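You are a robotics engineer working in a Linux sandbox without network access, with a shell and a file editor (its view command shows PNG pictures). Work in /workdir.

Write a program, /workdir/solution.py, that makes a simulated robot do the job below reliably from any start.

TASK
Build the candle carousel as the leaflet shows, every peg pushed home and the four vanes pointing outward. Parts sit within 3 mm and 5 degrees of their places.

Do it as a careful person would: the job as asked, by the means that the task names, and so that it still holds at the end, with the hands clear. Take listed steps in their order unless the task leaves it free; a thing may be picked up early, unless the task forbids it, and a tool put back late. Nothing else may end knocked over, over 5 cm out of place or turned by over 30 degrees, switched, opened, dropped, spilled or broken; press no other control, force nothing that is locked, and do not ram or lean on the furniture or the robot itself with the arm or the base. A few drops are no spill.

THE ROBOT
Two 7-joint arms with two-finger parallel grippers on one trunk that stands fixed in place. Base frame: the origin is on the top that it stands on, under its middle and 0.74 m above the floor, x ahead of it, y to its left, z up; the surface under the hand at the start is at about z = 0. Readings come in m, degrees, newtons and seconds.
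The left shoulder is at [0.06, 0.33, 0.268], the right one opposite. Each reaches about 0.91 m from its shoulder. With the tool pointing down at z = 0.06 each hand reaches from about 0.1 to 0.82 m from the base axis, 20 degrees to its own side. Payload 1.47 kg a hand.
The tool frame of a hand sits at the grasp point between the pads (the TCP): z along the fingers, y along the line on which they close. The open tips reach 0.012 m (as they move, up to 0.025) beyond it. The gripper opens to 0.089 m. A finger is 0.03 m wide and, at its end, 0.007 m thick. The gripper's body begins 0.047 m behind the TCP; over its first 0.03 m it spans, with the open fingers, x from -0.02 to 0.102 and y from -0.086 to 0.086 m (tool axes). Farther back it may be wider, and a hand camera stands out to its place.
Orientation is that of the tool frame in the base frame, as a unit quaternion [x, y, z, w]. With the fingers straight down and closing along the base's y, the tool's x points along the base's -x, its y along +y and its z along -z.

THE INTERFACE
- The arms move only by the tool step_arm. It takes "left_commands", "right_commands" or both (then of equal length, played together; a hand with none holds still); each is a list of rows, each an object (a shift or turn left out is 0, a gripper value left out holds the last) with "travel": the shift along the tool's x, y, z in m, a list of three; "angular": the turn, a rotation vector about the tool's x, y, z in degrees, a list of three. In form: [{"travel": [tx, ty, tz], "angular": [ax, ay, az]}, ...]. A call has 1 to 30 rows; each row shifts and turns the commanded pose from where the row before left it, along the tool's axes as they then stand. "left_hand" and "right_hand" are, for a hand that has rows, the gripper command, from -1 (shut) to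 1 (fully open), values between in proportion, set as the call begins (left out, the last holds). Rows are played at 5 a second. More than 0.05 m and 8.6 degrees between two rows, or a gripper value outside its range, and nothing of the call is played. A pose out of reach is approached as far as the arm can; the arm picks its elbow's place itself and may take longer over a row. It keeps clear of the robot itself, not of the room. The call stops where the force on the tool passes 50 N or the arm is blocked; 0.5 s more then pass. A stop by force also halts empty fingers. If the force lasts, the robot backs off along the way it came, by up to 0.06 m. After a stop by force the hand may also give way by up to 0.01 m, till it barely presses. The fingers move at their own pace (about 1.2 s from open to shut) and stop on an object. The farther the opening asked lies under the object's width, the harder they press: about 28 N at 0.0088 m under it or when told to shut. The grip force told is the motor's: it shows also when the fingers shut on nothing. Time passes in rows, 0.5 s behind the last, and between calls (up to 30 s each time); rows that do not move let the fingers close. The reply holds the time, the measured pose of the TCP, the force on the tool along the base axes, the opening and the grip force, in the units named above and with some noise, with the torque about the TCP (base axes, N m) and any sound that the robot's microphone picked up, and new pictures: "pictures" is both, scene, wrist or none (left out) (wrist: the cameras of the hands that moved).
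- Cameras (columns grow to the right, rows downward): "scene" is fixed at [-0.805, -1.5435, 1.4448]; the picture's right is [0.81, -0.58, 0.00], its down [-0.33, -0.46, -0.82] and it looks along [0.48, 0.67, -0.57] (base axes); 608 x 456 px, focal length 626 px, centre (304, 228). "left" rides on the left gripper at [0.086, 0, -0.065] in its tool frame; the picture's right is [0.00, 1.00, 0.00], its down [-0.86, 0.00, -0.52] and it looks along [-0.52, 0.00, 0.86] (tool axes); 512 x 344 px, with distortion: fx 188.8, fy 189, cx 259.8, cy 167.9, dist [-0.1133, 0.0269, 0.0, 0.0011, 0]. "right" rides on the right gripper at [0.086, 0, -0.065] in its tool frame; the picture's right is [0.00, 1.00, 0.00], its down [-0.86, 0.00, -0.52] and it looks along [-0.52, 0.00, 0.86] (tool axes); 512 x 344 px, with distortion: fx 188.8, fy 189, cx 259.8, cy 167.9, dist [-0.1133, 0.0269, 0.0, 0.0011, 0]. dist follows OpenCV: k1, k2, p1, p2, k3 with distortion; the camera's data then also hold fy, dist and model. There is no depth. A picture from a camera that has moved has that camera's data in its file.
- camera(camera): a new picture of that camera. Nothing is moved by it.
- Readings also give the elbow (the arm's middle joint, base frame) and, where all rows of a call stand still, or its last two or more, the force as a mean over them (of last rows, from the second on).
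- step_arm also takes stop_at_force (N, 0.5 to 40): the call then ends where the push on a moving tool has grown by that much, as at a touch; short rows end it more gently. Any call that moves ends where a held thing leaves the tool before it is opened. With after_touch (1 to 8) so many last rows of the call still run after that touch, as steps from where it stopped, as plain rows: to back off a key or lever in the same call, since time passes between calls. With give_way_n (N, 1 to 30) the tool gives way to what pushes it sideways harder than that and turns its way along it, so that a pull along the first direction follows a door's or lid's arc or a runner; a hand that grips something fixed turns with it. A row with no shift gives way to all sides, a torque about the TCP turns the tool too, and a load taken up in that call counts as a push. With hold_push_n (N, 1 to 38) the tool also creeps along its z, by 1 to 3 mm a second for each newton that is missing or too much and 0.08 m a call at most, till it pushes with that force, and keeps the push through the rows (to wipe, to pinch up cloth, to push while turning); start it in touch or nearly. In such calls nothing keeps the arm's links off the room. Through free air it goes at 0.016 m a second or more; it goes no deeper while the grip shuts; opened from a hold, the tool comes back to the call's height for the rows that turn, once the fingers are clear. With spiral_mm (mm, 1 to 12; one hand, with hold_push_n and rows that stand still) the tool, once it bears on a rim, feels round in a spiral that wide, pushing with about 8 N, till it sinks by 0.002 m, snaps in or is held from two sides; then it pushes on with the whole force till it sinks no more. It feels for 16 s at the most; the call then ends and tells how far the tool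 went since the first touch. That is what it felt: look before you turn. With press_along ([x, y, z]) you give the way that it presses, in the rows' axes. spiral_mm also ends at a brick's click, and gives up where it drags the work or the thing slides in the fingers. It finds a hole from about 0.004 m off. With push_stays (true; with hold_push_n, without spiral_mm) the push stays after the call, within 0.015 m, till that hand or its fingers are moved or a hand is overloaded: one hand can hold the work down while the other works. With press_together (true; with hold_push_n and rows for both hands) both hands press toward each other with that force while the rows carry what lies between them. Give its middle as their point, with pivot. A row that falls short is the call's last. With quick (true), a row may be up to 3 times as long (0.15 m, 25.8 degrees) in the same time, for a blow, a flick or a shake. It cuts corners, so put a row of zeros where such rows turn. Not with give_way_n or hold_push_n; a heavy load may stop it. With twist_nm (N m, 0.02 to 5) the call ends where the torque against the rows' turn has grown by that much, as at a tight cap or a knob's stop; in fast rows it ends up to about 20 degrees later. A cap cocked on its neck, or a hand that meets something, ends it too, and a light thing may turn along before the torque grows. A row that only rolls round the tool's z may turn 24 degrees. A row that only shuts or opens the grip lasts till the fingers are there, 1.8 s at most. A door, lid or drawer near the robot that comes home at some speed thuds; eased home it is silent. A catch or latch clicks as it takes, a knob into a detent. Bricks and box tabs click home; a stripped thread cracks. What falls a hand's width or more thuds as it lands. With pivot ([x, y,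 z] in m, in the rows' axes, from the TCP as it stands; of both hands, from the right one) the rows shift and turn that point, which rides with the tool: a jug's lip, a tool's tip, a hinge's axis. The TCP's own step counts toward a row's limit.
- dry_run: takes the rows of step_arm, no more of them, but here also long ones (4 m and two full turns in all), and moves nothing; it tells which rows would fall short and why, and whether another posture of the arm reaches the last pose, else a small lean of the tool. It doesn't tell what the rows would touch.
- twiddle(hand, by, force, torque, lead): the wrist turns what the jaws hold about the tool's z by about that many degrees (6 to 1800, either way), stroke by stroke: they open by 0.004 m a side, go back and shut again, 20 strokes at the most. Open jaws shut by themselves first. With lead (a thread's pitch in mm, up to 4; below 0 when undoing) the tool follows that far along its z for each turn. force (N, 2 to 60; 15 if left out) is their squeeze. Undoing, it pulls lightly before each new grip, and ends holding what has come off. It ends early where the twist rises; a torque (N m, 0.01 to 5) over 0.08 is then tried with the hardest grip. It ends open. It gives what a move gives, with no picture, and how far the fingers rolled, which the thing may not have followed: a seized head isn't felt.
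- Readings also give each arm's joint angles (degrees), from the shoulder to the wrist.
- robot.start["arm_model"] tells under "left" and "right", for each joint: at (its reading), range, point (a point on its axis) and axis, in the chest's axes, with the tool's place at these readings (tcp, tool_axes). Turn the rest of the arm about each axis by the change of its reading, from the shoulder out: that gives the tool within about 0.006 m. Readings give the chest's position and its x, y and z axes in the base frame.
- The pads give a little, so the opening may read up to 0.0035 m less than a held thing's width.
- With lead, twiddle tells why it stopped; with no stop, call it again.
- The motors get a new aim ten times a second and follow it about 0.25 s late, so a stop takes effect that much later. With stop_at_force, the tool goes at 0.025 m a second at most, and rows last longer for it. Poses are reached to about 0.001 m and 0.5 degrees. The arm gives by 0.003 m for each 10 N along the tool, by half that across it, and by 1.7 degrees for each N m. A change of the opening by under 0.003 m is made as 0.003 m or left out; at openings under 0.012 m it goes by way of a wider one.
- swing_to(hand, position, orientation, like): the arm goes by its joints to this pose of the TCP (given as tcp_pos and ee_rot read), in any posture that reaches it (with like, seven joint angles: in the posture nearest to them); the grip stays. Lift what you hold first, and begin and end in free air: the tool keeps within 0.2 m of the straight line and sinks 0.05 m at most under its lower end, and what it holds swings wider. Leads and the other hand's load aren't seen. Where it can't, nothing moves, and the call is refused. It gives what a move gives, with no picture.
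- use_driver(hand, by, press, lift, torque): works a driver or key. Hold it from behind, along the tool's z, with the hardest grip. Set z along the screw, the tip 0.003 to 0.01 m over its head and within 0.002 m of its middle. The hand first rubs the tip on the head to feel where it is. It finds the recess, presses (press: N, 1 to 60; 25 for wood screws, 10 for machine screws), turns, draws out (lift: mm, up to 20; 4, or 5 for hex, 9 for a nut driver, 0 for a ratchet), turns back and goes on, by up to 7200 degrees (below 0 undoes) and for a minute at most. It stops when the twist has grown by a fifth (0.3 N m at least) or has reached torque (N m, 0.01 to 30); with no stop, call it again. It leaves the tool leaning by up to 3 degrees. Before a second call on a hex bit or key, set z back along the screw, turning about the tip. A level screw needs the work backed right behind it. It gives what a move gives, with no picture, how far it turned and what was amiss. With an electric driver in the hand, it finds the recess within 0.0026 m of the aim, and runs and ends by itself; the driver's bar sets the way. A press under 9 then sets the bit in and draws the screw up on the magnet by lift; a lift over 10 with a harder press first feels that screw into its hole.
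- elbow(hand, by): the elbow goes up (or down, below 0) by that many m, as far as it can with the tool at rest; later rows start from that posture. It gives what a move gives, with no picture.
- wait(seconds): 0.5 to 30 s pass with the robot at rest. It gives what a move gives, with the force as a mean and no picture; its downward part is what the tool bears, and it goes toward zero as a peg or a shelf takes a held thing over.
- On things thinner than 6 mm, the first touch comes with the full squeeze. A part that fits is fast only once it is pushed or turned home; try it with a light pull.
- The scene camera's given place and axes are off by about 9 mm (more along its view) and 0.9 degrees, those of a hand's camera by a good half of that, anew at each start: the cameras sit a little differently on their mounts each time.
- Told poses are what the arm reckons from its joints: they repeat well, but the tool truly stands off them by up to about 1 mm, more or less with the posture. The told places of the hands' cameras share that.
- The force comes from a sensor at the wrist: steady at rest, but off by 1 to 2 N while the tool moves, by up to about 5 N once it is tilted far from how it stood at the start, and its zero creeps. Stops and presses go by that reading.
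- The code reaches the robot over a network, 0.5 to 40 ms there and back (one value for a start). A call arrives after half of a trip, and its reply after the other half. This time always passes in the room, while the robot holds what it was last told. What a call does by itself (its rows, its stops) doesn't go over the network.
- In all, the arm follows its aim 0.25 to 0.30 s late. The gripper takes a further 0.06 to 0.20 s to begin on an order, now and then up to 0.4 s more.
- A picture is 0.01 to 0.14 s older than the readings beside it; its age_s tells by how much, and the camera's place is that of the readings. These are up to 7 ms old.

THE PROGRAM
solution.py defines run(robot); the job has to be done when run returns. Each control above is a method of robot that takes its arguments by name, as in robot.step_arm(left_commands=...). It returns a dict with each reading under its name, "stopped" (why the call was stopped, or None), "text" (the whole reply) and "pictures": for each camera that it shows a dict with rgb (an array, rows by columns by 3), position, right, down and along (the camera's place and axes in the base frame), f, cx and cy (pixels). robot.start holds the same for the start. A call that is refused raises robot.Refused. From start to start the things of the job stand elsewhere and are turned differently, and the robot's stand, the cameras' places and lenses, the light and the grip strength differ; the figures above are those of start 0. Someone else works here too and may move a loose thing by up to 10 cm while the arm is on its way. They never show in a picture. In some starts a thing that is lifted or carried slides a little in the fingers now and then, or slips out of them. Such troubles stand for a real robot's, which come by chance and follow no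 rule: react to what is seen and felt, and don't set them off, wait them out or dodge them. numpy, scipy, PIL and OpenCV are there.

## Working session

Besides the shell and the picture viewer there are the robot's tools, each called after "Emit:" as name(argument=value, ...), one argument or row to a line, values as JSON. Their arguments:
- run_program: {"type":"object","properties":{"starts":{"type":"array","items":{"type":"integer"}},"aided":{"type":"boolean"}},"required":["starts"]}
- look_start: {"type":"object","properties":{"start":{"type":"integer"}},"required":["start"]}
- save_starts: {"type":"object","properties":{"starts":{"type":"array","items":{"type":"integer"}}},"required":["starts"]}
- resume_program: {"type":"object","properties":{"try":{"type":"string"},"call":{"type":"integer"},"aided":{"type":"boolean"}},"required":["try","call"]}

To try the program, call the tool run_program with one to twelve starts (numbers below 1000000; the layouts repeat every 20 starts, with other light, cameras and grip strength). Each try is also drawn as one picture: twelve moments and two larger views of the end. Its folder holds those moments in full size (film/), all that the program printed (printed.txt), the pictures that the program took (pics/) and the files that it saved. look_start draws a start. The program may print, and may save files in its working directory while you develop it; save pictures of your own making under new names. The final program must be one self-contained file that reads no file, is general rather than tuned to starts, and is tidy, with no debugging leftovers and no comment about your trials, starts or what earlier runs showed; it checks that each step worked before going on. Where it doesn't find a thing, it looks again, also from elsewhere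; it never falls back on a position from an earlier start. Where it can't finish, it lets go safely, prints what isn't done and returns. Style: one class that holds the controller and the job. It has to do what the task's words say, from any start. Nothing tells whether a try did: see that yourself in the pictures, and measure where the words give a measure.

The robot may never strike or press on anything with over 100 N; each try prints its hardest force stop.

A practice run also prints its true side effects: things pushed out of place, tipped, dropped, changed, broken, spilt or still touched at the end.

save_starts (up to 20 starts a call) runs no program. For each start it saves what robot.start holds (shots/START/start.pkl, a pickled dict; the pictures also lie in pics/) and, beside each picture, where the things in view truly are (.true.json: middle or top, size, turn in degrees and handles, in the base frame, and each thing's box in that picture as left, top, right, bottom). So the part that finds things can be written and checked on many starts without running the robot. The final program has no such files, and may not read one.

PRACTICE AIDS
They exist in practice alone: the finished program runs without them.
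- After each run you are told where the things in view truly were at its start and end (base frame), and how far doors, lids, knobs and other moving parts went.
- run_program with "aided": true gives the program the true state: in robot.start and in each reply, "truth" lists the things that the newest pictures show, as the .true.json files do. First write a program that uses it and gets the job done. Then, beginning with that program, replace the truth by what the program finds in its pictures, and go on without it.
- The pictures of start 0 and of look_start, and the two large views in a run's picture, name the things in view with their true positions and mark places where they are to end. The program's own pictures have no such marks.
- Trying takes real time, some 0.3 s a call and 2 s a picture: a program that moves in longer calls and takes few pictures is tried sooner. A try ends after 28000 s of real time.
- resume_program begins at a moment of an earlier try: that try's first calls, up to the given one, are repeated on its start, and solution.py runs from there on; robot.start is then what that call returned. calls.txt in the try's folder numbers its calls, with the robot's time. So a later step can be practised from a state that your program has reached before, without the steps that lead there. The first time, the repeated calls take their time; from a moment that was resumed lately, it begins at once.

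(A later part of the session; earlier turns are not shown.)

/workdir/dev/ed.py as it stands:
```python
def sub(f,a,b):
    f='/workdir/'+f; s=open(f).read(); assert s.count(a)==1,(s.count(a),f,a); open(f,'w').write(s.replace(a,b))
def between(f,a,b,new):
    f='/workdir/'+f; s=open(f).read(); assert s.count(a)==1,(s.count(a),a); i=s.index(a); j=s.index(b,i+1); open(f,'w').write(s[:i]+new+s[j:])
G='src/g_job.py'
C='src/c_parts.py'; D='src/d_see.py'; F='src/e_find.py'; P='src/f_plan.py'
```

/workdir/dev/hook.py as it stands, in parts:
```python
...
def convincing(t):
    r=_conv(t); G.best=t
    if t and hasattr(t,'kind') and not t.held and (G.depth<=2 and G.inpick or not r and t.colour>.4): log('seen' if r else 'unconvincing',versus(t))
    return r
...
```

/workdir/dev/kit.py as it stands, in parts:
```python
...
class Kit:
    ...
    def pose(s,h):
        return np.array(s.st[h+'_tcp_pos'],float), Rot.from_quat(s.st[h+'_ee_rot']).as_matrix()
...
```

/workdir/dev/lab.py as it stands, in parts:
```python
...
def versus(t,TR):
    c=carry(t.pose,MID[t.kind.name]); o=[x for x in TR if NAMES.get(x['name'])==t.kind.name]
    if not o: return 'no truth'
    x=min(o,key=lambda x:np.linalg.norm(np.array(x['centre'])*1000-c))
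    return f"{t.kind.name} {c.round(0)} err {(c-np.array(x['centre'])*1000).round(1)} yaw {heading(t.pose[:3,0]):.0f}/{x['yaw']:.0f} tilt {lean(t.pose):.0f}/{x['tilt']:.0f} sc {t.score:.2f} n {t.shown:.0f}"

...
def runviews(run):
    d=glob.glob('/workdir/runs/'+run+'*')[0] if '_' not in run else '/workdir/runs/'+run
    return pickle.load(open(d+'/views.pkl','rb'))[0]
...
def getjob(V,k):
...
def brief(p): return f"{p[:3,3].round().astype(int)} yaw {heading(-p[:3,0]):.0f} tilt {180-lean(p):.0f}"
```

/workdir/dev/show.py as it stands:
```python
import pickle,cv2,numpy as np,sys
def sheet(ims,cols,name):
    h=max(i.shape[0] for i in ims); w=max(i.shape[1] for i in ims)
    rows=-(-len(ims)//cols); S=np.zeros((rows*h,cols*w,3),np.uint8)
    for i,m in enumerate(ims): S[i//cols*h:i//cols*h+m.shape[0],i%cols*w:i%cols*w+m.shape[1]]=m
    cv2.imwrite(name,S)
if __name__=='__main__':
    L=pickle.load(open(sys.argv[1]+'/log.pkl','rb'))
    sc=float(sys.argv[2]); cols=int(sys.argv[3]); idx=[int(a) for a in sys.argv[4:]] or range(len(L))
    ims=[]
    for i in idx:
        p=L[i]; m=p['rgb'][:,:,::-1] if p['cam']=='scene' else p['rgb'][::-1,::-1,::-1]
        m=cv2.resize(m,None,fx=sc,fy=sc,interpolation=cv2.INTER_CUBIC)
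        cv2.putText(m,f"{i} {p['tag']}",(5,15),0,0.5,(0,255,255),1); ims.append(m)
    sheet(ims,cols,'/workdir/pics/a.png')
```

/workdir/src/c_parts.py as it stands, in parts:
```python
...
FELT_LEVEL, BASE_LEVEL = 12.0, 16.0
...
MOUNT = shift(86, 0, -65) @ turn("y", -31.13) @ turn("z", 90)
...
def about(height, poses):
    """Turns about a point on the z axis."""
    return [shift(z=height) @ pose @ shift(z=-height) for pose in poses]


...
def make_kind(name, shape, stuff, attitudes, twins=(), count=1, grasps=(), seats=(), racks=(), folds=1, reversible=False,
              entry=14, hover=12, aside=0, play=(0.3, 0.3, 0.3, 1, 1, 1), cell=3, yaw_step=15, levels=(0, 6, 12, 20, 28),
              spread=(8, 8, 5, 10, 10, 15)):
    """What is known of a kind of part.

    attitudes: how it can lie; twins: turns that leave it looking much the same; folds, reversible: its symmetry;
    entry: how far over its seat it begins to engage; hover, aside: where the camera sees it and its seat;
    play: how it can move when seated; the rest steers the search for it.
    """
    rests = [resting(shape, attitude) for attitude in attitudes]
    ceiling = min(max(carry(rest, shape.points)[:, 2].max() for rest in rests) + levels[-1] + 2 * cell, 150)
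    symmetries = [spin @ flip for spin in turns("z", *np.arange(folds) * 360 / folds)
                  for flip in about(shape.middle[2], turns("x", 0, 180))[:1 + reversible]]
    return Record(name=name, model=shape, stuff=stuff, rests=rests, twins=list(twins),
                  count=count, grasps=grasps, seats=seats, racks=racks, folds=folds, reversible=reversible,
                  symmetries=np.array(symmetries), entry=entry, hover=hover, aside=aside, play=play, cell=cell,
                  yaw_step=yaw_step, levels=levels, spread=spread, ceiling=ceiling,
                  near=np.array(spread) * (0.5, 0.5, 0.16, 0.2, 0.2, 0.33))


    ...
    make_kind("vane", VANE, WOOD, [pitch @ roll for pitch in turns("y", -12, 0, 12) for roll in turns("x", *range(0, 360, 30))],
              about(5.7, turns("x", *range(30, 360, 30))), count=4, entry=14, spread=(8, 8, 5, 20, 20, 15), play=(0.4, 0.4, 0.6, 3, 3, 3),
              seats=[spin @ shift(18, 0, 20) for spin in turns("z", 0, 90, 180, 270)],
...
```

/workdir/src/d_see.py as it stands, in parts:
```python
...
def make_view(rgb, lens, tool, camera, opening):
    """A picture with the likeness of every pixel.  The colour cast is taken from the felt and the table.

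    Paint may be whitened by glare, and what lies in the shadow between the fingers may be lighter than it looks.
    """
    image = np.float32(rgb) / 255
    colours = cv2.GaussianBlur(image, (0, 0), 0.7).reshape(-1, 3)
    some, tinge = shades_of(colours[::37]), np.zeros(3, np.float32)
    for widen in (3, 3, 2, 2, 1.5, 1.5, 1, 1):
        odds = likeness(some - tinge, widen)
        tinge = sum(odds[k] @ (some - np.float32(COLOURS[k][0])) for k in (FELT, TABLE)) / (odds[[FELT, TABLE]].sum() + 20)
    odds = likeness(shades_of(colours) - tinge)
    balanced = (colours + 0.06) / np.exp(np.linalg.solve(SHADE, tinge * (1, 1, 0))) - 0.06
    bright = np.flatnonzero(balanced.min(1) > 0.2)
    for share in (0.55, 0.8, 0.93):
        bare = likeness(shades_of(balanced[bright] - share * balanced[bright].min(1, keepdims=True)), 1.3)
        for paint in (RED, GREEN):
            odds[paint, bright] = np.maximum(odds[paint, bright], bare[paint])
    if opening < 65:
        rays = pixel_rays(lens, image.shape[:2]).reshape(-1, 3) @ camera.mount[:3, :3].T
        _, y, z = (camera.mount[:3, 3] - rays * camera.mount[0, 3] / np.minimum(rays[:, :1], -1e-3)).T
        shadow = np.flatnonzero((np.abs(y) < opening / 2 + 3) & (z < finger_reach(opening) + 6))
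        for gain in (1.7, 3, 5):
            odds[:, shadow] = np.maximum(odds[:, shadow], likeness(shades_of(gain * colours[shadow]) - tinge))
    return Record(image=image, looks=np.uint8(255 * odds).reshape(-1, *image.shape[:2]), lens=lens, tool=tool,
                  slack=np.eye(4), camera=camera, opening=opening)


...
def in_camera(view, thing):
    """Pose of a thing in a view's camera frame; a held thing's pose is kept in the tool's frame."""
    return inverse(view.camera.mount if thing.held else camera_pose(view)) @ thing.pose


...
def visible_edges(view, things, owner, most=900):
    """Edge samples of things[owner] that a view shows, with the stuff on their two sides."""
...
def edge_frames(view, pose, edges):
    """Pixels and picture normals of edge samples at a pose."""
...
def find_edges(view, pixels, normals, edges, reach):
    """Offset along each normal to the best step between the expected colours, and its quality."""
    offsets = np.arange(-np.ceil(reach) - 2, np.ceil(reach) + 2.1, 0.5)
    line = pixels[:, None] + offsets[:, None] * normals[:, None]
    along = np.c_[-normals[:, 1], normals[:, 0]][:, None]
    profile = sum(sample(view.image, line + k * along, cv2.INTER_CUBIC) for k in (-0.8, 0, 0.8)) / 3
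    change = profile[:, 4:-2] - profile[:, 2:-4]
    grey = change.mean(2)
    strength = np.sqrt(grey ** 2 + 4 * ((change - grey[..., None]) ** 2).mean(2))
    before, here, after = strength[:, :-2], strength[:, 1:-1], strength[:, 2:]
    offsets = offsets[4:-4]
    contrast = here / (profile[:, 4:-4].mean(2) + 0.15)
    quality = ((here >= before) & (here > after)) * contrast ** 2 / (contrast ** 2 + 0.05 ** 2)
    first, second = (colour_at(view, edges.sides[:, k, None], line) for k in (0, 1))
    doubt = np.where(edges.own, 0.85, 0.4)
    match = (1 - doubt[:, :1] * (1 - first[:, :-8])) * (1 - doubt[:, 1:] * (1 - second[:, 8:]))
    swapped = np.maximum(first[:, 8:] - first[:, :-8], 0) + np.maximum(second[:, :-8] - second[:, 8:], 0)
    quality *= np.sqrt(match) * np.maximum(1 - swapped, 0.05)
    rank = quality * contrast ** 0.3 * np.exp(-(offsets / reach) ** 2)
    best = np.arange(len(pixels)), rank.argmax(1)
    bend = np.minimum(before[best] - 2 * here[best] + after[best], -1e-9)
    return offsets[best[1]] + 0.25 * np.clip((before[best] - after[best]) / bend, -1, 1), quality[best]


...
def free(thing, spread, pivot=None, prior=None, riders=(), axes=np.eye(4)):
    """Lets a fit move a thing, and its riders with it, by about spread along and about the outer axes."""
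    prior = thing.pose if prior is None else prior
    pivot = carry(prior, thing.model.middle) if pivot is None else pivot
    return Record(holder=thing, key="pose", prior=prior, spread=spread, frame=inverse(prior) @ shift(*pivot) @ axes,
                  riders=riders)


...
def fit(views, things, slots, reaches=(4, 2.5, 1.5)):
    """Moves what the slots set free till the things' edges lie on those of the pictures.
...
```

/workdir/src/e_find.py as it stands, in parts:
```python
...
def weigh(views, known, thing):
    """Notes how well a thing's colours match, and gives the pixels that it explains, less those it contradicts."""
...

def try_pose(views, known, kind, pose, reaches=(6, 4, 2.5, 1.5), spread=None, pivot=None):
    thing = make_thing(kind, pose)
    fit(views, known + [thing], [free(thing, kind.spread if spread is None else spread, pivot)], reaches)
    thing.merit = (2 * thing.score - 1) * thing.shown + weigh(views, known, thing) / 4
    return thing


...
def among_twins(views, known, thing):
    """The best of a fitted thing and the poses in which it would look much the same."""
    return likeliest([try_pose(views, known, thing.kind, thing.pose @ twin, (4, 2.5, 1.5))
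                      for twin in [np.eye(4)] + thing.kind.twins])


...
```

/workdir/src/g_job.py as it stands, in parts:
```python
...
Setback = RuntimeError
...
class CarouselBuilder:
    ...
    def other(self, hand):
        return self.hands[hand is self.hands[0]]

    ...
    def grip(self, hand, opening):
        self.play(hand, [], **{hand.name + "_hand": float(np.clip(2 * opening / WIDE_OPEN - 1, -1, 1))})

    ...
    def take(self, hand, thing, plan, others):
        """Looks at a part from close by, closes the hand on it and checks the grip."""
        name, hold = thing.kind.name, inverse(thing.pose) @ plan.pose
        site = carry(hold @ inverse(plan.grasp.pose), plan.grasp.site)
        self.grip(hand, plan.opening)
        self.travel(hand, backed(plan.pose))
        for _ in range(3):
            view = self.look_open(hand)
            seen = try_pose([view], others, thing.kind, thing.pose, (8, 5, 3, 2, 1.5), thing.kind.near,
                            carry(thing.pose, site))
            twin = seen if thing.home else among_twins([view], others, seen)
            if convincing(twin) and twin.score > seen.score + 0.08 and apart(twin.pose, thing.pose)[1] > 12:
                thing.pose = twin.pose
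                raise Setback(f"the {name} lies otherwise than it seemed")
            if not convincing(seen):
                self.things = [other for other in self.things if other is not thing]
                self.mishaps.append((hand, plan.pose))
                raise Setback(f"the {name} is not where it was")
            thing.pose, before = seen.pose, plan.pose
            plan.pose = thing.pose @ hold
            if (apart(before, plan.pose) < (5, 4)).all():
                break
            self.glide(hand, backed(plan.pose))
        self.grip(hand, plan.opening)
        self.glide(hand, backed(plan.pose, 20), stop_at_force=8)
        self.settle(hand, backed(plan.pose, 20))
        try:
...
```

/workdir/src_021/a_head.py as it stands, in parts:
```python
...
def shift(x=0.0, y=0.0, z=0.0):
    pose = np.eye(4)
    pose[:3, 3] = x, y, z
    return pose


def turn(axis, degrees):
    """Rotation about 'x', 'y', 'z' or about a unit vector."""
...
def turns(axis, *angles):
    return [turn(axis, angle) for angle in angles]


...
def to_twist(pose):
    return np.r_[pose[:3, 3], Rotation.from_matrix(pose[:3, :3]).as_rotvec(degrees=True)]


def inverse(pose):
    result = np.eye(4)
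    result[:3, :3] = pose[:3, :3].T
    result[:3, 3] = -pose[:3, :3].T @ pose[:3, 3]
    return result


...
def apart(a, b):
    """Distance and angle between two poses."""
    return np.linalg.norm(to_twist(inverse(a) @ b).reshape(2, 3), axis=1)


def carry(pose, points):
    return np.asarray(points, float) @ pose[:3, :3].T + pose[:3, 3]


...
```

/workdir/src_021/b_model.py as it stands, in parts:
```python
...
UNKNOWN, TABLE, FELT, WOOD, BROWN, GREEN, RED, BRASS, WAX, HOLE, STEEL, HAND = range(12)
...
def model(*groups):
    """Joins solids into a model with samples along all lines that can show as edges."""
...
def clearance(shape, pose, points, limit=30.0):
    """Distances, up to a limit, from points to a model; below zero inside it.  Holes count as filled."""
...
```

View /workdir/pics/a.png

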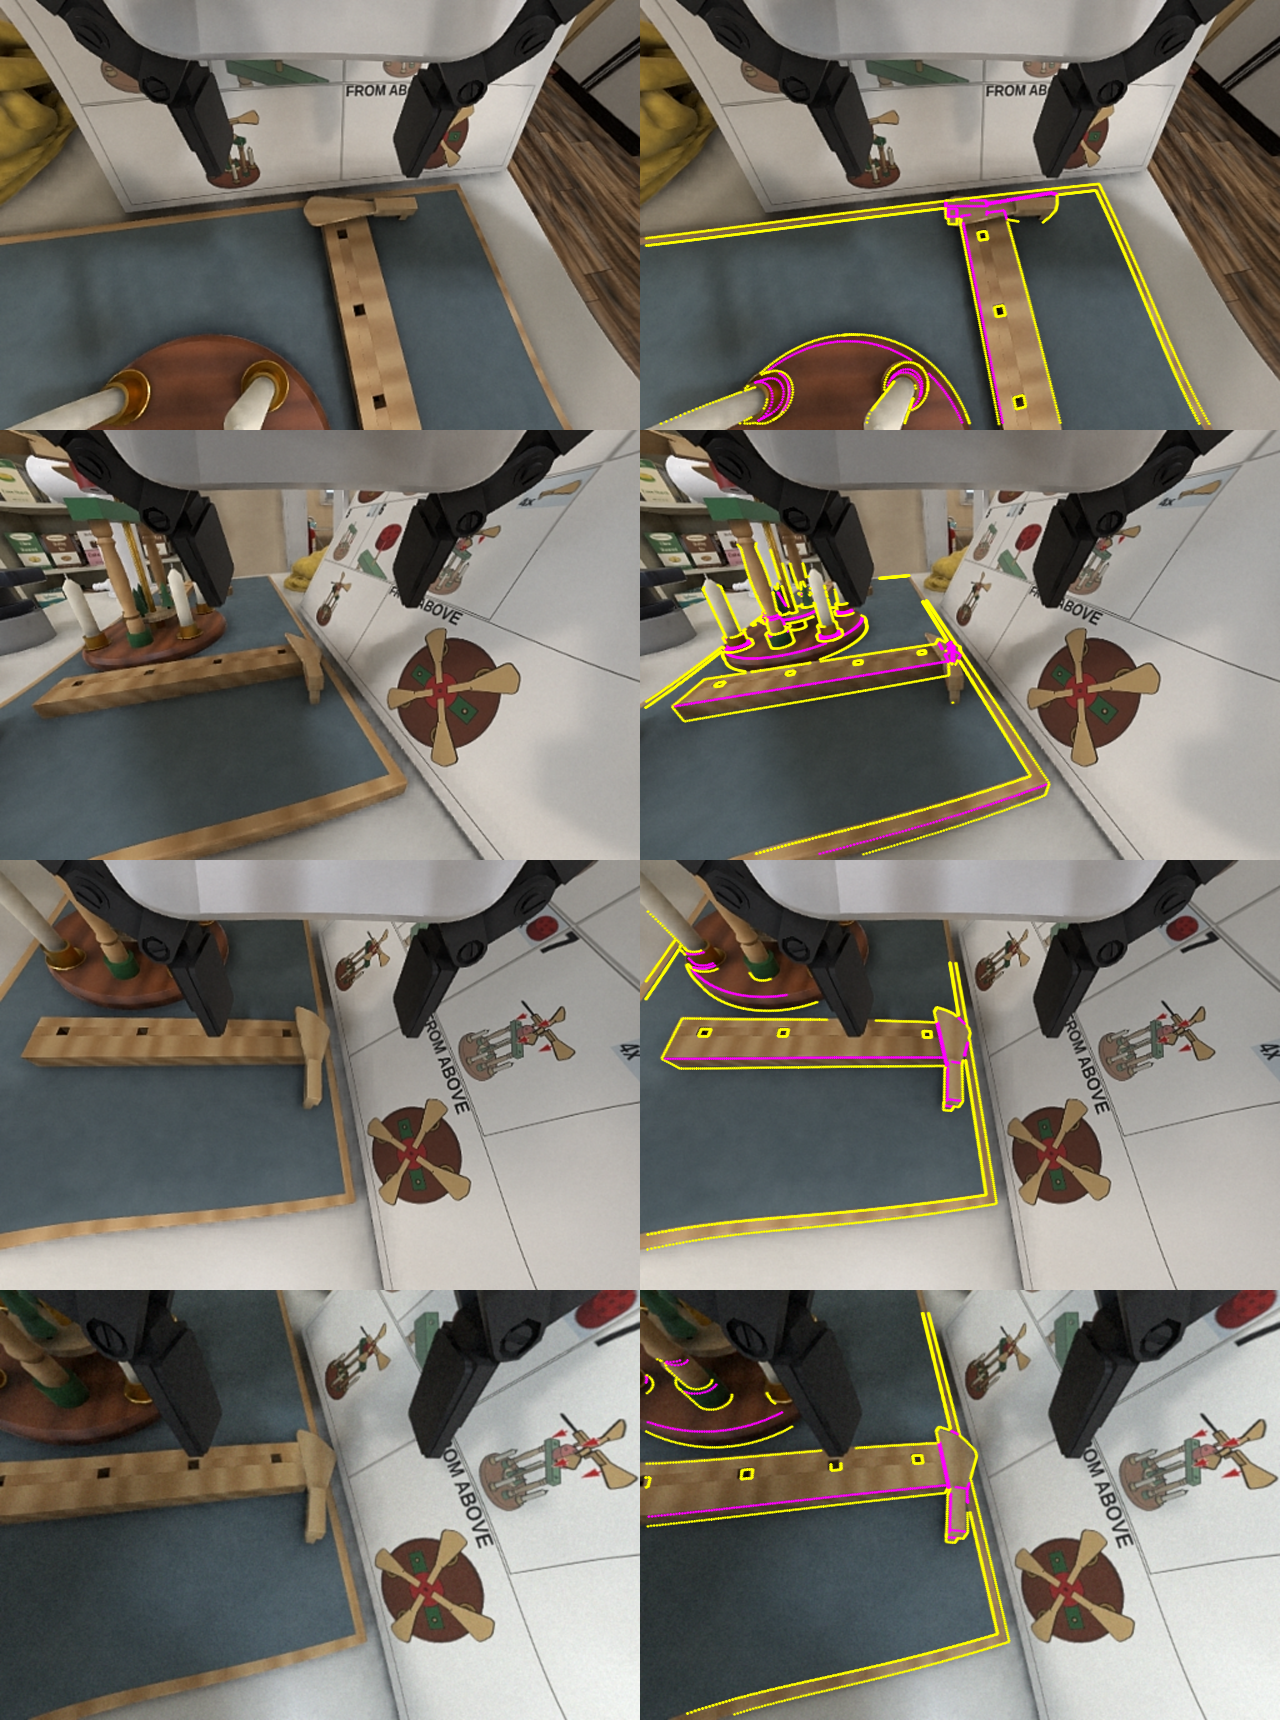

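```bash
cd /workdir/dev; sed -n '380,384p;424,430p;470,476p' ../runs/022_start217/log.txt | cut -c1-330; cat > t1.py <<'E'
from lab import *
run=sys.argv[1]; V=runviews(run)
for k in map(int,sys.argv[2:]):
    j,h,v=getjob(V,k); TR=[x for x in v.truth if 'centre' in x]
    t=min((t for t in j.things if t.kind.name=='vane' and not t.home),key=lambda t:apart(t.pose,h.pose)[0]); others=[o for o in j.things if o is not t]
    t.score=t.shown=0; print(k,h.name,'before',versus(t,TR), 'origin',t.pose[:3,3], 'z',t.pose[:3,2])
    s=try_pose([v],others,t.kind,t.pose,(8,5,3,2,1.5),t.kind.near,carry(t.pose,(10,0,5.6))); print('   after',versus(s,TR),s.pose[:3,3],s.pose[:3,2], 'lowest',carry(s.pose,s.model.points)[:,2].min())
    print('   mount',to_twist(inverse(MOUNT)@h.mount))
E
timeout 100 python3 t1.py 022_start217 100 109 118
```

```text
1349.6 156.3  == pick vane call 881
1356.1 157.1   plan ('right', '[ 407 -261   55] yaw 82 tilt 12', 'site', [10.0, 0.0, 6.0], 'w', 12, 32, 'ho', 0, 'cost 26.0') dry 134
1368.2 157.3     look 100 right [ 397 -255  114] yaw 82 tilt 13
1379.8 157.7    !! take RuntimeError('the fingers closed to 0.0 mm on the vane')
1383.2 157.7  survey
1444.1 169.1  == pick vane call 930
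1461.1 170.3   plan ('left', '[ 410 -255   57] yaw 75 tilt 17', 'site', [10.0, 0.0, 6.0], 'w', 12, 26, 'ho', 0, 'cost 40.5') dry 142
1475.3 170.5     look 109 left [ 399 -243  114] yaw 75 tilt 17
1483.8 170.9     NOTE stopped in row 1 (left hand): the held thing left the tool; the commanded pose is now the measured one
1483.8 170.9     STOP call 948 left_tcp_pos=[0.409, -0.254, 0.061] left_ee_rot=[-0.604, 0.779, -0.166, -0.012] left_ft_force=[-0.2, -0.8, -0.7] left_moment=[0.06, -0.06, 0.03] left_gripper_width=0.0 left_joint angles=[66.5, 41.1, -8.3, 94.1, 8.8, 26.3, -50.5] left_elbow=[0.159, 0.121, 0.455]
1483.8 170.9    !! take RuntimeError('the left arm: stopped in row 1 (left hand): the held thing left the tool; the commanded pose is now the measured one')
1489.0 170.9  survey
1533.7 183.1  == pick vane call 972
1552.7 184.5   plan ('right', '[ 415 -257   54] yaw 74 tilt 13', 'site', [10.0, 0.0, 6.0], 'w', 12, 22, 'ho', 0, 'cost 58.3') dry 149
1566.5 184.7     look 118 right [ 407 -245  112] yaw 74 tilt 13
1577.6 185.1     residual [2.6 0.2]
1577.6 185.1    !! take RuntimeError('the fingers closed to 0.0 mm on the vane')
1589.0 185.1  end calls 998 views 119
100 right before vane [ 416. -232.   25.] err [-0.2 -1.1  0.6] yaw 82/82 tilt 6/6 sc 0.00 n 0 origin [ 409.98 -274.12   27.14] z [0.06 0.09 0.99]
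   after vane [ 416. -230.   25.] err [-0.2  0.5  0.5] yaw 82/82 tilt 6/6 sc 0.76 n 92 [ 409.54 -272.46   27.1 ] [0.06 0.09 0.99] lowest 12.726683180791838
   mount [  1.62   1.69 -18.07  -0.25  -0.72  -0.11]
109 left before vane [ 422. -231.   24.] err [-1.5 -0.8  3.8] yaw 75/74 tilt 11/11 sc 0.00 n 0 origin [ 411.67 -271.44   30.27] z [0.06 0.18 0.98]
   after vane [ 422. -231.   23.] err [-1.9 -1.3  2.9] yaw 74/74 tilt 12/11 sc 0.69 n 96 [ 410.55 -271.54   30.31] [0.05 0.2  0.98] lowest 8.35463807191547
   mount [-1.09  1.44  6.57  0.07  0.72 -0.42]
118 right before vane [ 426. -231.   22.] err [-1.2 -0.4  2.6] yaw 74/73 tilt 10/13 sc 0.00 n 0 origin [ 414.06 -271.93   27.19] z [0.12 0.14 0.98]
   after vane [ 426. -231.   20.] err [-0.8  0.1  0.9] yaw 73/73 tilt 13/13 sc 0.78 n 94 [ 413.78 -270.81   27.66] [0.14 0.18 0.97] lowest 3.6302434482251513
   mount [  1.62   1.69 -18.07  -0.25  -0.72  -0.11]
```

```bash
cd /workdir/dev; cat > t2.py <<'E'
from lab import *
V=runviews(sys.argv[1])
for k in range(int(sys.argv[2]),int(sys.argv[3])):
    d=V[k]; h=d['state']['hands'][d['hand']]; print(k,d['hand'],brief(h['pose']),to_twist(h['offset']))
E
timeout 100 python3 t2.py 022_start217 96 119; grep -n -A12 '^94[0-9]\b' ../runs/022_start217/calls.txt | cut -c1-220 | head -20
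```

```text
96 0 [299  51 315] yaw 35 tilt 69 [ 0.83 -0.18  0.48 -0.05  0.05  0.03]
97 0 [344  19 293] yaw 35 tilt 69 [ 0.76 -0.12  0.53 -0.04  0.04  0.05]
98 0 [270 -74 259] yaw 41 tilt 2 [ 0.85 -0.5   0.5   0.06 -0.01  0.05]
99 0 [266 -74 292] yaw 41 tilt 2 [ 0.88 -0.22  0.31 -0.11  0.04  0.1 ]
100 1 [ 397 -255  114] yaw 82 tilt 13 [-1.18 -0.69  3.95  0.   -0.07 -0.03]
101 0 [296 170 270] yaw -0 tilt 15 [ 0.48 -0.67  0.55 -0.05 -0.09 -0.05]
102 0 [300  66 270] yaw 90 tilt 15 [ 0.84  0.29  0.58 -0.05 -0.01  0.02]
103 0 [263 199 270] yaw -180 tilt 15 [-0.25  0.51  0.38 -0.   -0.08  0.03]
104 0 [330 164 270] yaw -90 tilt 15 [-0.05  0.    0.47  0.06  0.05 -0.11]
105 1 [ 298 -170  270] yaw -0 tilt 15 [-2.48 -0.98  3.87  0.02 -0.02  0.03]
106 1 [302 -66 271] yaw -90 tilt 15 [-2.99  0.43  3.84  0.07  0.   -0.01]
107 1 [ 264 -200  270] yaw -180 tilt 15 [-1.48  0.86  3.87  0.09 -0.02  0.02]
108 1 [ 331 -165  269] yaw 90 tilt 15 [-1.22 -0.6   4.    0.03  0.01 -0.  ]
109 0 [ 399 -243  114] yaw 75 tilt 17 [ 0.83 -0.04  0.52 -0.05 -0.1   0.07]
110 0 [247 106 269] yaw 45 tilt 15 [ 0.9   0.09  0.83 -0.1   0.01 -0.06]
111 0 [253 197 271] yaw 135 tilt 15 [ 0.25  0.61  0.48 -0.07 -0.06 -0.03]
112 0 [325  61 270] yaw -145 tilt 15 [-0.14  0.54  0.45 -0.04  0.08 -0.04]
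113 0 [252 198 270] yaw -70 tilt 15 [-0.09 -0.61  0.62  0.13 -0.01 -0.03]
114 1 [ 248 -109  270] yaw -45 tilt 15 [-2.84 -0.47  3.75  0.01  0.06 -0.08]
115 1 [ 255 -197  270] yaw -135 tilt 15 [-2.65  0.93  3.84  0.    0.04  0.01]
116 1 [327 -63 270] yaw 145 tilt 15 [-1.09  0.82  3.77  0.01 -0.06 -0.05]
117 1 [ 254 -198  270] yaw 70 tilt 15 [-1.29 -0.66  3.75  0.03  0.   -0.08]
118 1 [ 407 -245  112] yaw 74 tilt 13 [-0.96 -0.57  3.92 -0.01 -0.06 -0.01]
940:940 1464.2 s step_arm
941:941 1469.9 s step_arm
942:942 1472.7 s step_arm
943:943 1474.5 s step_arm
944:944 1475.3 s step_arm
945:945 1477.3 s step_arm
946:946 1479.7 s step_arm
947:947 1481.9 s step_arm
948:948 1483.8 s step_arm
949:949 1485.8 s step_arm
950-950 1485.8 s dry_run
951-951 1489.0 s step_arm
952-952 1490.0 s step_arm
953-953 1492.6 s step_arm
954-954 1494.5 s step_arm
955-955 1495.3 s step_arm
956-956 1499.0 s step_arm
957-957 1499.8 s step_arm
958-958 1503.3 s step_arm
959-959 1504.1 s step_arm
```

```bash
cd /workdir; cp -r src src_023; cd dev; cat > e1.py <<'E'
from ed import *
sub(G,'''        """Looks at a part from close by, closes the hand on it and checks the grip."""
        name, hold = thing.kind.name, inverse(thing.pose) @ plan.pose
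''','''        """Looks at a part from close by, closes the hand on it and checks the grip.

        A part in the other hand has just been measured there, and that stands if this camera sees it badly.
        """
        name, hold, handed = thing.kind.name, inverse(thing.pose) @ plan.pose, self.other(hand).load
''')
between(G,'''            twin = seen if thing.home else among_twins''','''            thing.pose, before = seen.pose, plan.pose''','''            if handed and not convincing(seen):
                break
            twin = seen if thing.home or handed else among_twins([view], others, seen)
            if convincing(twin) and twin.score > seen.score + 0.08 and apart(twin.pose, thing.pose)[1] > 12:
                thing.pose = twin.pose
                raise Setback(f"the {name} lies otherwise than it seemed")
            if not convincing(seen):
                self.things = [other for other in self.things if other is not thing]
                self.mishaps.append((hand, plan.pose))
                raise Setback(f"the {name} is not where it was")
''')
sub(F,'''def try_pose(views''','''def unrest(known, thing):
    """How far a thing is from lying still: the gap that it would tip or fall through, or its depth in the ground."""
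    points = carry(thing.pose, thing.model.points)
    gaps = np.min([points[:, 2]] + [clearance(other.model, other.pose, points) for other in known], 0)
    sides = (points - carry(thing.pose, thing.kind.centre)) @ np.array(turns("z", *range(0, 360, 30)))[:, 0, :3].T > -2
    plugged_in = gaps.min() < -3
    tipping = 0 if plugged_in else np.where(sides, gaps[:, None], 30).min(0).max()
    return max(tipping, np.minimum(-gaps, FELT_LEVEL - points[:, 2]).max())


def try_pose(views''')
sub(F,'''    thing.merit = (2 * thing.score - 1) * thing.shown + weigh(views, known, thing) / 4
''','''    doubt = 0.04 * max(unrest(known, thing) - 2.5, 0)
    thing.merit = (2 * thing.score - 1 - doubt) * thing.shown + weigh(views, known, thing) / 4
''')
sub(C,'''              spread=(8, 8, 5, 10, 10, 15)):''','''              spread=(8, 8, 5, 10, 10, 15), centre=None):''')
sub(C,'''    play: how it can move when seated; the rest steers the search for it.''','''    play: how it can move when seated; centre: of its mass; the rest steers the search for it.''')
sub(C,'''spread=spread, ceiling=ceiling,
''','''spread=spread, ceiling=ceiling, centre=centre or shape.middle,
''')
sub(C,'''              about(5.7, turns("x", *range(30, 360, 30))), count=4,''','''              about(5.7, [end @ roll for end in (np.eye(4), shift(x=85.6) @ turn("z", 180)) for roll in turns("x", *range(0, 360, 30))][1:]),
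              centre=(28, 0, 5), count=4,''')
E
python3 e1.py; (timeout 280 python3 s3.py 022_start213 022_start217 022_start204 022_start212 > /tmp/a.txt &) ; timeout 280 python3 s3.py 022_start200 022_start202 021_start211 021_start214; sleep 5; cat /tmp/a.txt
```

```text
== 022_start200 t 6 17 missing [] rss 262 min sc 0.67 c 0.82
    vane [  54. -194.   12.] err [-0.7  1.5  0.2] yaw 21/22 tilt 76/77 sc 0.76 n 255 c 0.97
== 022_start202 t 6 18 missing [] rss 262 min sc 0.70 c 0.81
    vane [ 195. -232.   13.] err [ 0.7 -0.4  0.8] yaw -49/-49 tilt 27/29 sc 0.84 n 307 c 0.95
== 021_start211 t 6 20 missing [] rss 265 min sc 0.67 c 0.80
    vane [ 213. -188.   24.] err [-0.1 -1.5  0.1] yaw -93/-94 tilt 75/77 sc 0.76 n 320 c 0.96
== 021_start214 t 6 25 missing [] rss 279 min sc 0.70 c 0.79
    vane [ 261. -139.   24.] err [-2.  -0.7 -0.3] yaw -12/-12 tilt 75/77 sc 0.88 n 375 c 0.96
    vane [ 186. -233.   25.] err [-2.5 -0.1  0.6] yaw -19/-19 tilt 7/6 sc 0.80 n 285 c 0.94
== 022_start213 t 6 33 missing [] rss 291 min sc 0.48 c 0.81
    pillar [365. 240.  82.] err [ 0.1 -0.1  0.3] yaw -0/-90 tilt 0/0 sc 0.48 n 213 c 0.83
    vane [ 216. -230.   18.] err [-0.4 -0.   0.7] yaw -156/-156 tilt 26/26 sc 0.78 n 332 c 0.95
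    vane [ 269. -134.   25.] err [-0.3  0.4  0.5] yaw -162/-161 tilt 6/6 sc 0.74 n 307 c 0.96
== 022_start217 t 6 32 missing [] rss 305 min sc 0.68 c 0.80
    vane [ 184. -284.   25.] err [-0.7 -1.1  0.6] yaw 121/121 tilt 75/77 sc 0.71 n 267 c 0.84
    vane [ 415. -232.   25.] err [-0.2 -1.1  0.6] yaw 83/83 tilt 7/7 sc 0.77 n 217 c 0.96
```

```bash
cd /workdir/dev; cat > e2.py <<'E'
from ed import *
sub(D,'''    contrast = here / (profile[:, 4:-4].mean(2) + 0.15)
    quality = ((here >= before) & (here > after)) * contrast ** 2 / (contrast ** 2 + 0.05 ** 2)''','''    contrast = here / (profile[:, 4:-4].mean(2).clip(0) + 0.018)
    quality = ((here >= before) & (here > after)) * contrast ** 2 / (contrast ** 2 + 0.12 ** 2)''')
sub(D,'''    return Record(image=image, looks''','''    return Record(image=image ** 2.2, looks''')
sub(D,'''    """A picture with the likeness of every pixel.  The colour cast''','''    """A picture in linear light, with the likeness of every pixel.  The colour cast''')
E
python3 e2.py; cat > r1.py <<'E'
# mean outward residual (mm) of silhouette edges by model region, from close views
from lab import *
import collections
acc=collections.defaultdict(list); kinds=sys.argv[1].split(',')
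def region(kind,p,t):
    if kind in('candle','pillar','spindle'):
        r=np.hypot(*p[:2]); z=p[2] if kind!='pillar' else min(p[2],138-p[2])
        if abs(t[2])>.3: return ('flank','z%3d'%(z//8*8),'r%.0f'%r if r<12 else 'tree' if z>22 else 'disc')
        return ('rim','z%5.1f'%z,'r%.1f'%r if r<12 else 'tree' if z>22 else 'disc')
    if kind=='hub': return ('flank',) if abs(t[2])>.5 else ('rim','z%.0f'%p[2],'outer' if np.hypot(*p[:2])>28 else 'hole')
    if kind=='yoke': return ('xyz'[np.abs(t).argmax()],'z%.0f'%p[2] if abs(t[2])<.5 else '', 'outer' if abs(p[1])>11.9 or abs(p[0])>63.9 else 'hole')
    if kind=='vane':
        if p[2]<0 and p[0]<5: return ('peg','xyz'[np.abs(t).argmax()])
        if p[0]<29.01 and abs(p[1])<6.01: return ('block','xyz'[np.abs(t).argmax()],'z%.0f'%p[2] if abs(t[2])<.5 else '')
        return ('blade','x%d'%(p[0]//10*10),'+' if p[1]>0 else '-')
    if kind=='base': r=np.hypot(*p[:2]); return ('flank' if abs(t[2])>.3 else 'rim','z%.0f'%p[2] if abs(t[2])<=.3 else '','body' if r>81.9 else 'mid' if r<10 else 'socket' if abs(p[1])<13 else 'cup')
for run in sys.argv[2:]:
    V=runviews(run)
    for k,d in enumerate(V):
        if d['opening']<80 or d['tool'][2,3]>255 or not d['state']['things']: continue
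        j,h,v=getjob(V,k)
        for i,t in enumerate(j.things):
            if t.kind.name not in kinds: continue
            dist=np.linalg.norm(carry(in_camera(v,t),t.model.middle))
            if dist>(230 if t.kind.name!='base' else 300): continue
            fit([v],j.things,[free(t,(3,3,0.7,2,2,3))],(4,2.5,1.5))
            if t.score<.55 or t.shown<30: continue
            e=visible_edges(v,j.things,i); P=in_camera(v,t); px,n=edge_frames(v,P,e); off,q=find_edges(v,px,n,e,1.5)
            pts=carry(P,e.points); mm=pts[:,2]**2/np.linalg.norm(pts,axis=1)/v.lens[0]
            hole=(e.sides==HOLE)
            for a in range(len(off)):
                if e.sides[a,0]==e.sides[a,1] or q[a]<.4 or abs(off[a])>1.3: continue
                if hole[a].any(): s=1 if hole[a,0] else -1
                elif e.own[a,0]!=e.own[a,1]: s=1 if e.own[a,0] else -1
                else: continue
                acc[(t.kind.name,*region(t.kind.name,e.points[a],e.tangents[a]),'H'*int(hole[a].any()))].append((s*off[a]*mm[a],s*off[a],int(run.split('start')[1])))
for k in sorted(acc):
    a=np.array(acc[k])
    if len(a)>60: print(' '.join(k),len(a),'%.2f mm'%a[:,0].mean(),' by run',' '.join('%.2f'%a[a[:,2]==r,0].mean() for r in np.unique(a[:,2])))
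E
(timeout 500 python3 r1.py candle,pillar,spindle,hub 022_start200 022_start203 022_start209 022_start213 022_start216 > /tmp/a.txt &) ; timeout 500 python3 r1.py yoke,vane,base 022_start200 022_start203 022_start209 022_start213 022_start216; sleep 20; cat /tmp/a.txt
```

```text
base flank  body  419 0.07 mm  by run 0.07 0.06 0.08 0.11 0.05
base flank  cup  80 0.03 mm  by run 0.16 0.06 0.14 -0.34 0.04
base rim z10 body  3606 -0.08 mm  by run -0.09 -0.03 -0.06 -0.09 -0.13
base rim z16 body  1593 -0.03 mm  by run -0.00 -0.06 -0.01 -0.05 -0.02
base rim z2 body  3777 -0.12 mm  by run -0.11 -0.11 -0.15 -0.09 -0.12
base rim z20 cup  207 0.57 mm  by run 0.42 0.71 0.67 0.38 0.68
base rim z31 cup  454 -0.18 mm  by run -0.17 -0.09 -0.18 -0.33 -0.08
base rim z31 cup H 956 0.12 mm  by run 0.32 0.11 0.09 -0.17 0.22
base rim z31 socket H 74 0.23 mm  by run 0.29 0.21 0.09 0.36
vane blade x20 +  65 -0.09 mm  by run 0.01 -0.09 -0.11 0.11 -0.19
vane blade x20 -  75 -0.13 mm  by run -0.12 -0.02 -0.23 0.12 -0.18
vane blade x30 +  336 -0.20 mm  by run -0.17 -0.19 -0.27 0.03 -0.20
vane blade x30 -  321 -0.16 mm  by run -0.18 -0.08 -0.19 -0.08 -0.17
vane blade x40 +  325 -0.21 mm  by run -0.13 -0.21 -0.28 -0.02 -0.26
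vane blade x40 -  321 -0.13 mm  by run -0.16 -0.13 -0.17 0.03 -0.08
vane blade x50 +  245 -0.22 mm  by run -0.17 -0.24 -0.26 -0.01 -0.21
vane blade x50 -  276 -0.11 mm  by run -0.11 -0.11 -0.12 -0.00 -0.13
vane blade x60 +  235 -0.24 mm  by run -0.22 -0.29 -0.32 0.02 -0.10
vane blade x60 -  294 -0.08 mm  by run -0.04 -0.10 -0.08 -0.00 -0.09
vane blade x70 +  214 -0.19 mm  by run -0.16 -0.18 -0.33 0.00 -0.11
vane blade x70 -  298 -0.04 mm  by run -0.06 -0.08 -0.05 0.01 0.01
vane blade x80 +  418 -0.18 mm  by run -0.17 -0.14 -0.37 -0.10
vane blade x80 -  436 -0.14 mm  by run -0.11 -0.18 -0.15 -0.02 -0.13
vane blade x90 +  157 -0.07 mm  by run -0.08 -0.03 -0.17 -0.03
vane blade x90 -  157 -0.04 mm  by run -0.06 -0.12 -0.05 0.04
vane block x z0  178 -0.25 mm  by run -0.43 -0.30 -0.23 -0.09 -0.22
vane block x z11  466 -0.11 mm  by run -0.06 -0.09 -0.09 -0.06 -0.18
vane block z   120 -0.02 mm  by run 0.11 -0.17 0.05 0.08 -0.08
vane peg z  66 -0.09 mm  by run -0.02 -0.21 0.06 -0.26
yoke x z0 outer  1589 0.03 mm  by run 0.05 0.03 0.03 0.03 0.02
yoke x z16 hole H 386 0.04 mm  by run -0.01 0.02 0.04 0.05 0.09
yoke x z16 outer  2794 0.03 mm  by run 0.01 0.01 0.02 0.05 0.04
yoke y z0 outer  358 0.07 mm  by run 0.02 0.19 0.10 0.04 -0.02
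yoke y z16 hole H 275 0.03 mm  by run 0.01 0.01 0.02 0.03 0.06
yoke y z16 outer  370 -0.01 mm  by run -0.04 0.00 0.08 -0.04 -0.01
yoke z  outer  522 -0.00 mm  by run 0.01 -0.07 0.02 0.02 0.00
candle flank z  8 r7  333 -0.03 mm  by run -0.01 0.05 -0.04 -0.12 0.05
candle flank z 16 r7  727 -0.00 mm  by run 0.03 0.01 0.05 -0.06 -0.03
candle flank z 24 r7  1070 -0.00 mm  by run 0.03 0.01 0.03 -0.06 0.01
candle flank z 32 r7  915 -0.02 mm  by run 0.01 -0.02 0.00 -0.07 -0.02
candle flank z 40 r7  873 -0.05 mm  by run 0.01 -0.02 -0.04 -0.10 -0.05
candle flank z 48 r7  1001 -0.04 mm  by run -0.02 -0.02 -0.02 -0.10 -0.03
candle flank z 56 r7  775 -0.04 mm  by run -0.02 -0.04 0.02 -0.08 -0.04
candle flank z 64 r3  124 0.12 mm  by run 0.17 0.12 0.16 0.06 0.14
candle flank z 64 r5  121 0.07 mm  by run 0.12 0.07 0.14 -0.02 0.10
candle flank z 64 r6  127 0.05 mm  by run 0.10 0.05 0.10 -0.05 0.07
candle flank z 64 r7  425 -0.03 mm  by run 0.01 -0.04 0.03 -0.09 -0.01
candle flank z 72 r1  107 0.16 mm  by run 0.18 0.19 0.26 0.09 0.14
candle flank z 72 r2  120 0.15 mm  by run 0.19 0.14 0.25 0.08 0.16
candle rim z 66.7 r7.2  781 -0.04 mm  by run -0.00 -0.04 -0.03 -0.13 -0.01
hub flank  187 -0.07 mm  by run -0.05 0.09 -0.03 -0.12 -0.19
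hub rim z0 outer  342 0.20 mm  by run 0.14 0.20 0.34 0.17 0.19
hub rim z20 hole H 1542 0.19 mm  by run 0.18 0.17 0.21 0.18 0.21
hub rim z20 outer  694 0.15 mm  by run 0.16 0.27 0.12 0.09 0.19
pillar flank z  0 r4  117 0.14 mm  by run 0.06 0.19 0.17 0.16 0.15
pillar flank z  8 r8  122 -0.09 mm  by run -0.05 -0.04 -0.07 -0.15 -0.12
pillar flank z 16 r8  841 -0.00 mm  by run 0.04 0.01 0.03 -0.03 -0.05
pillar flank z 24 r6  97 0.13 mm  by run 0.17 0.14 0.09 0.16 0.06
pillar flank z 24 r8  261 0.07 mm  by run 0.11 0.12 -0.06 0.08 0.08
pillar flank z 32 r6  297 0.04 mm  by run 0.01 0.03 0.11 0.04 0.04
pillar flank z 32 r7  342 0.12 mm  by run 0.16 0.02 0.17 0.12 0.11
pillar flank z 40 r6  464 -0.02 mm  by run -0.03 -0.05 0.02 -0.06 0.02
pillar flank z 40 r7  324 -0.00 mm  by run -0.00 -0.00 -0.01 0.01 0.00
pillar flank z 48 r7  814 -0.04 mm  by run -0.04 -0.02 -0.07 -0.03 -0.03
pillar flank z 48 r8  171 -0.15 mm  by run -0.18 -0.18 -0.17 -0.13 -0.14
pillar flank z 56 r8  823 -0.08 mm  by run -0.09 -0.09 -0.12 -0.06 -0.04
pillar flank z 64 r8  421 0.06 mm  by run 0.06 0.10 -0.01 0.11 0.01
pillar rim z  0.0 r2.8  77 0.12 mm  by run 0.09 0.20 0.14 0.10 0.10
pillar rim z  1.5 r3.9  82 0.12 mm  by run 0.15 0.18 0.06 0.07 0.15
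pillar rim z 14.0 r8.0  1017 -0.06 mm  by run -0.02 -0.06 -0.02 -0.13 -0.09
pillar rim z 25.3 r8.0  539 0.07 mm  by run 0.10 0.09 0.03 0.04 0.11
pillar rim z 33.0 r7.7  785 0.05 mm  by run 0.11 0.02 0.04 0.04 0.06
pillar rim z 55.0 r7.5  322 -0.06 mm  by run -0.02 -0.07 -0.08 -0.07 -0.05
pillar rim z 69.0 r7.9  129 0.19 mm  by run 0.14 0.31 0.06 0.23 0.23
spindle flank z 16 disc  188 -0.03 mm  by run 0.01 -0.02 -0.05 0.04 -0.14
spindle flank z 24 tree  154 -0.12 mm  by run -0.02 -0.04 -0.32 -0.19 -0.10
spindle flank z 32 tree  362 0.30 mm  by run 0.38 0.30 0.25 0.25 0.31
spindle flank z 40 r4  65 -0.13 mm  by run 0.24 -0.13 0.13 -0.46 -0.08
spindle flank z 40 tree  580 0.36 mm  by run 0.41 0.39 0.31 0.26 0.43
spindle flank z 48 r4  136 0.05 mm  by run 0.18 0.03 0.12 -0.22 0.26
spindle flank z 48 tree  532 0.03 mm  by run 0.02 0.11 0.02 0.02 -0.01
spindle flank z 56 r4  209 -0.08 mm  by run 0.14 -0.12 -0.12 -0.28 0.13
spindle flank z 64 r4  206 -0.07 mm  by run -0.11 0.13 -0.16 -0.12 -0.01
spindle flank z 72 r4  250 0.04 mm  by run -0.01 0.11 -0.08 0.05 0.14
spindle flank z 80 r4  338 0.08 mm  by run 0.06 0.05 0.13 0.12 0.04
spindle flank z 88 r4  382 0.08 mm  by run -0.00 -0.03 0.13 0.15 0.15
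spindle flank z 96 r4  398 0.01 mm  by run 0.00 -0.10 0.05 0.07 0.00
spindle flank z104 r4  480 0.01 mm  by run -0.06 -0.02 -0.03 0.09 0.05
spindle flank z112 r4  406 0.00 mm  by run -0.09 0.04 -0.08 0.09 0.02
spindle flank z120 r4  235 -0.12 mm  by run -0.14 -0.09 -0.17 -0.13 -0.08
spindle flank z128 r4  186 -0.15 mm  by run -0.01 -0.22 -0.08 -0.23 -0.24
spindle flank z136 r4  290 -0.12 mm  by run -0.01 -0.26 -0.10 -0.08 -0.18
spindle flank z144 r4  341 -0.07 mm  by run -0.07 -0.14 -0.04 0.00 -0.12
spindle flank z152 r2  104 0.06 mm  by run -0.07 0.14 -0.03 0.15 0.07
spindle flank z152 r4  126 -0.06 mm  by run -0.14 -0.15 -0.04 -0.02 -0.02
spindle flank z160 r2  224 0.02 mm  by run 0.02 -0.11 -0.08 0.11 0.12
spindle flank z168 r2  220 0.04 mm  by run 0.10 -0.04 -0.05 0.08 0.10
spindle flank z176 r2  139 -0.05 mm  by run 0.06 -0.08 -0.13 0.01 -0.09
spindle rim z 16.0 disc  1921 -0.23 mm  by run -0.21 -0.18 -0.28 -0.28 -0.17
spindle rim z 21.0 disc  1555 -0.19 mm  by run -0.13 -0.16 -0.24 -0.20 -0.23
spindle rim z154.8 r3.9  169 -0.03 mm  by run -0.01 -0.19 0.03 -0.06 0.04
spindle rim z178.5 r2.3  82 -0.12 mm  by run -0.11 -0.03 -0.24 -0.02 -0.14
```

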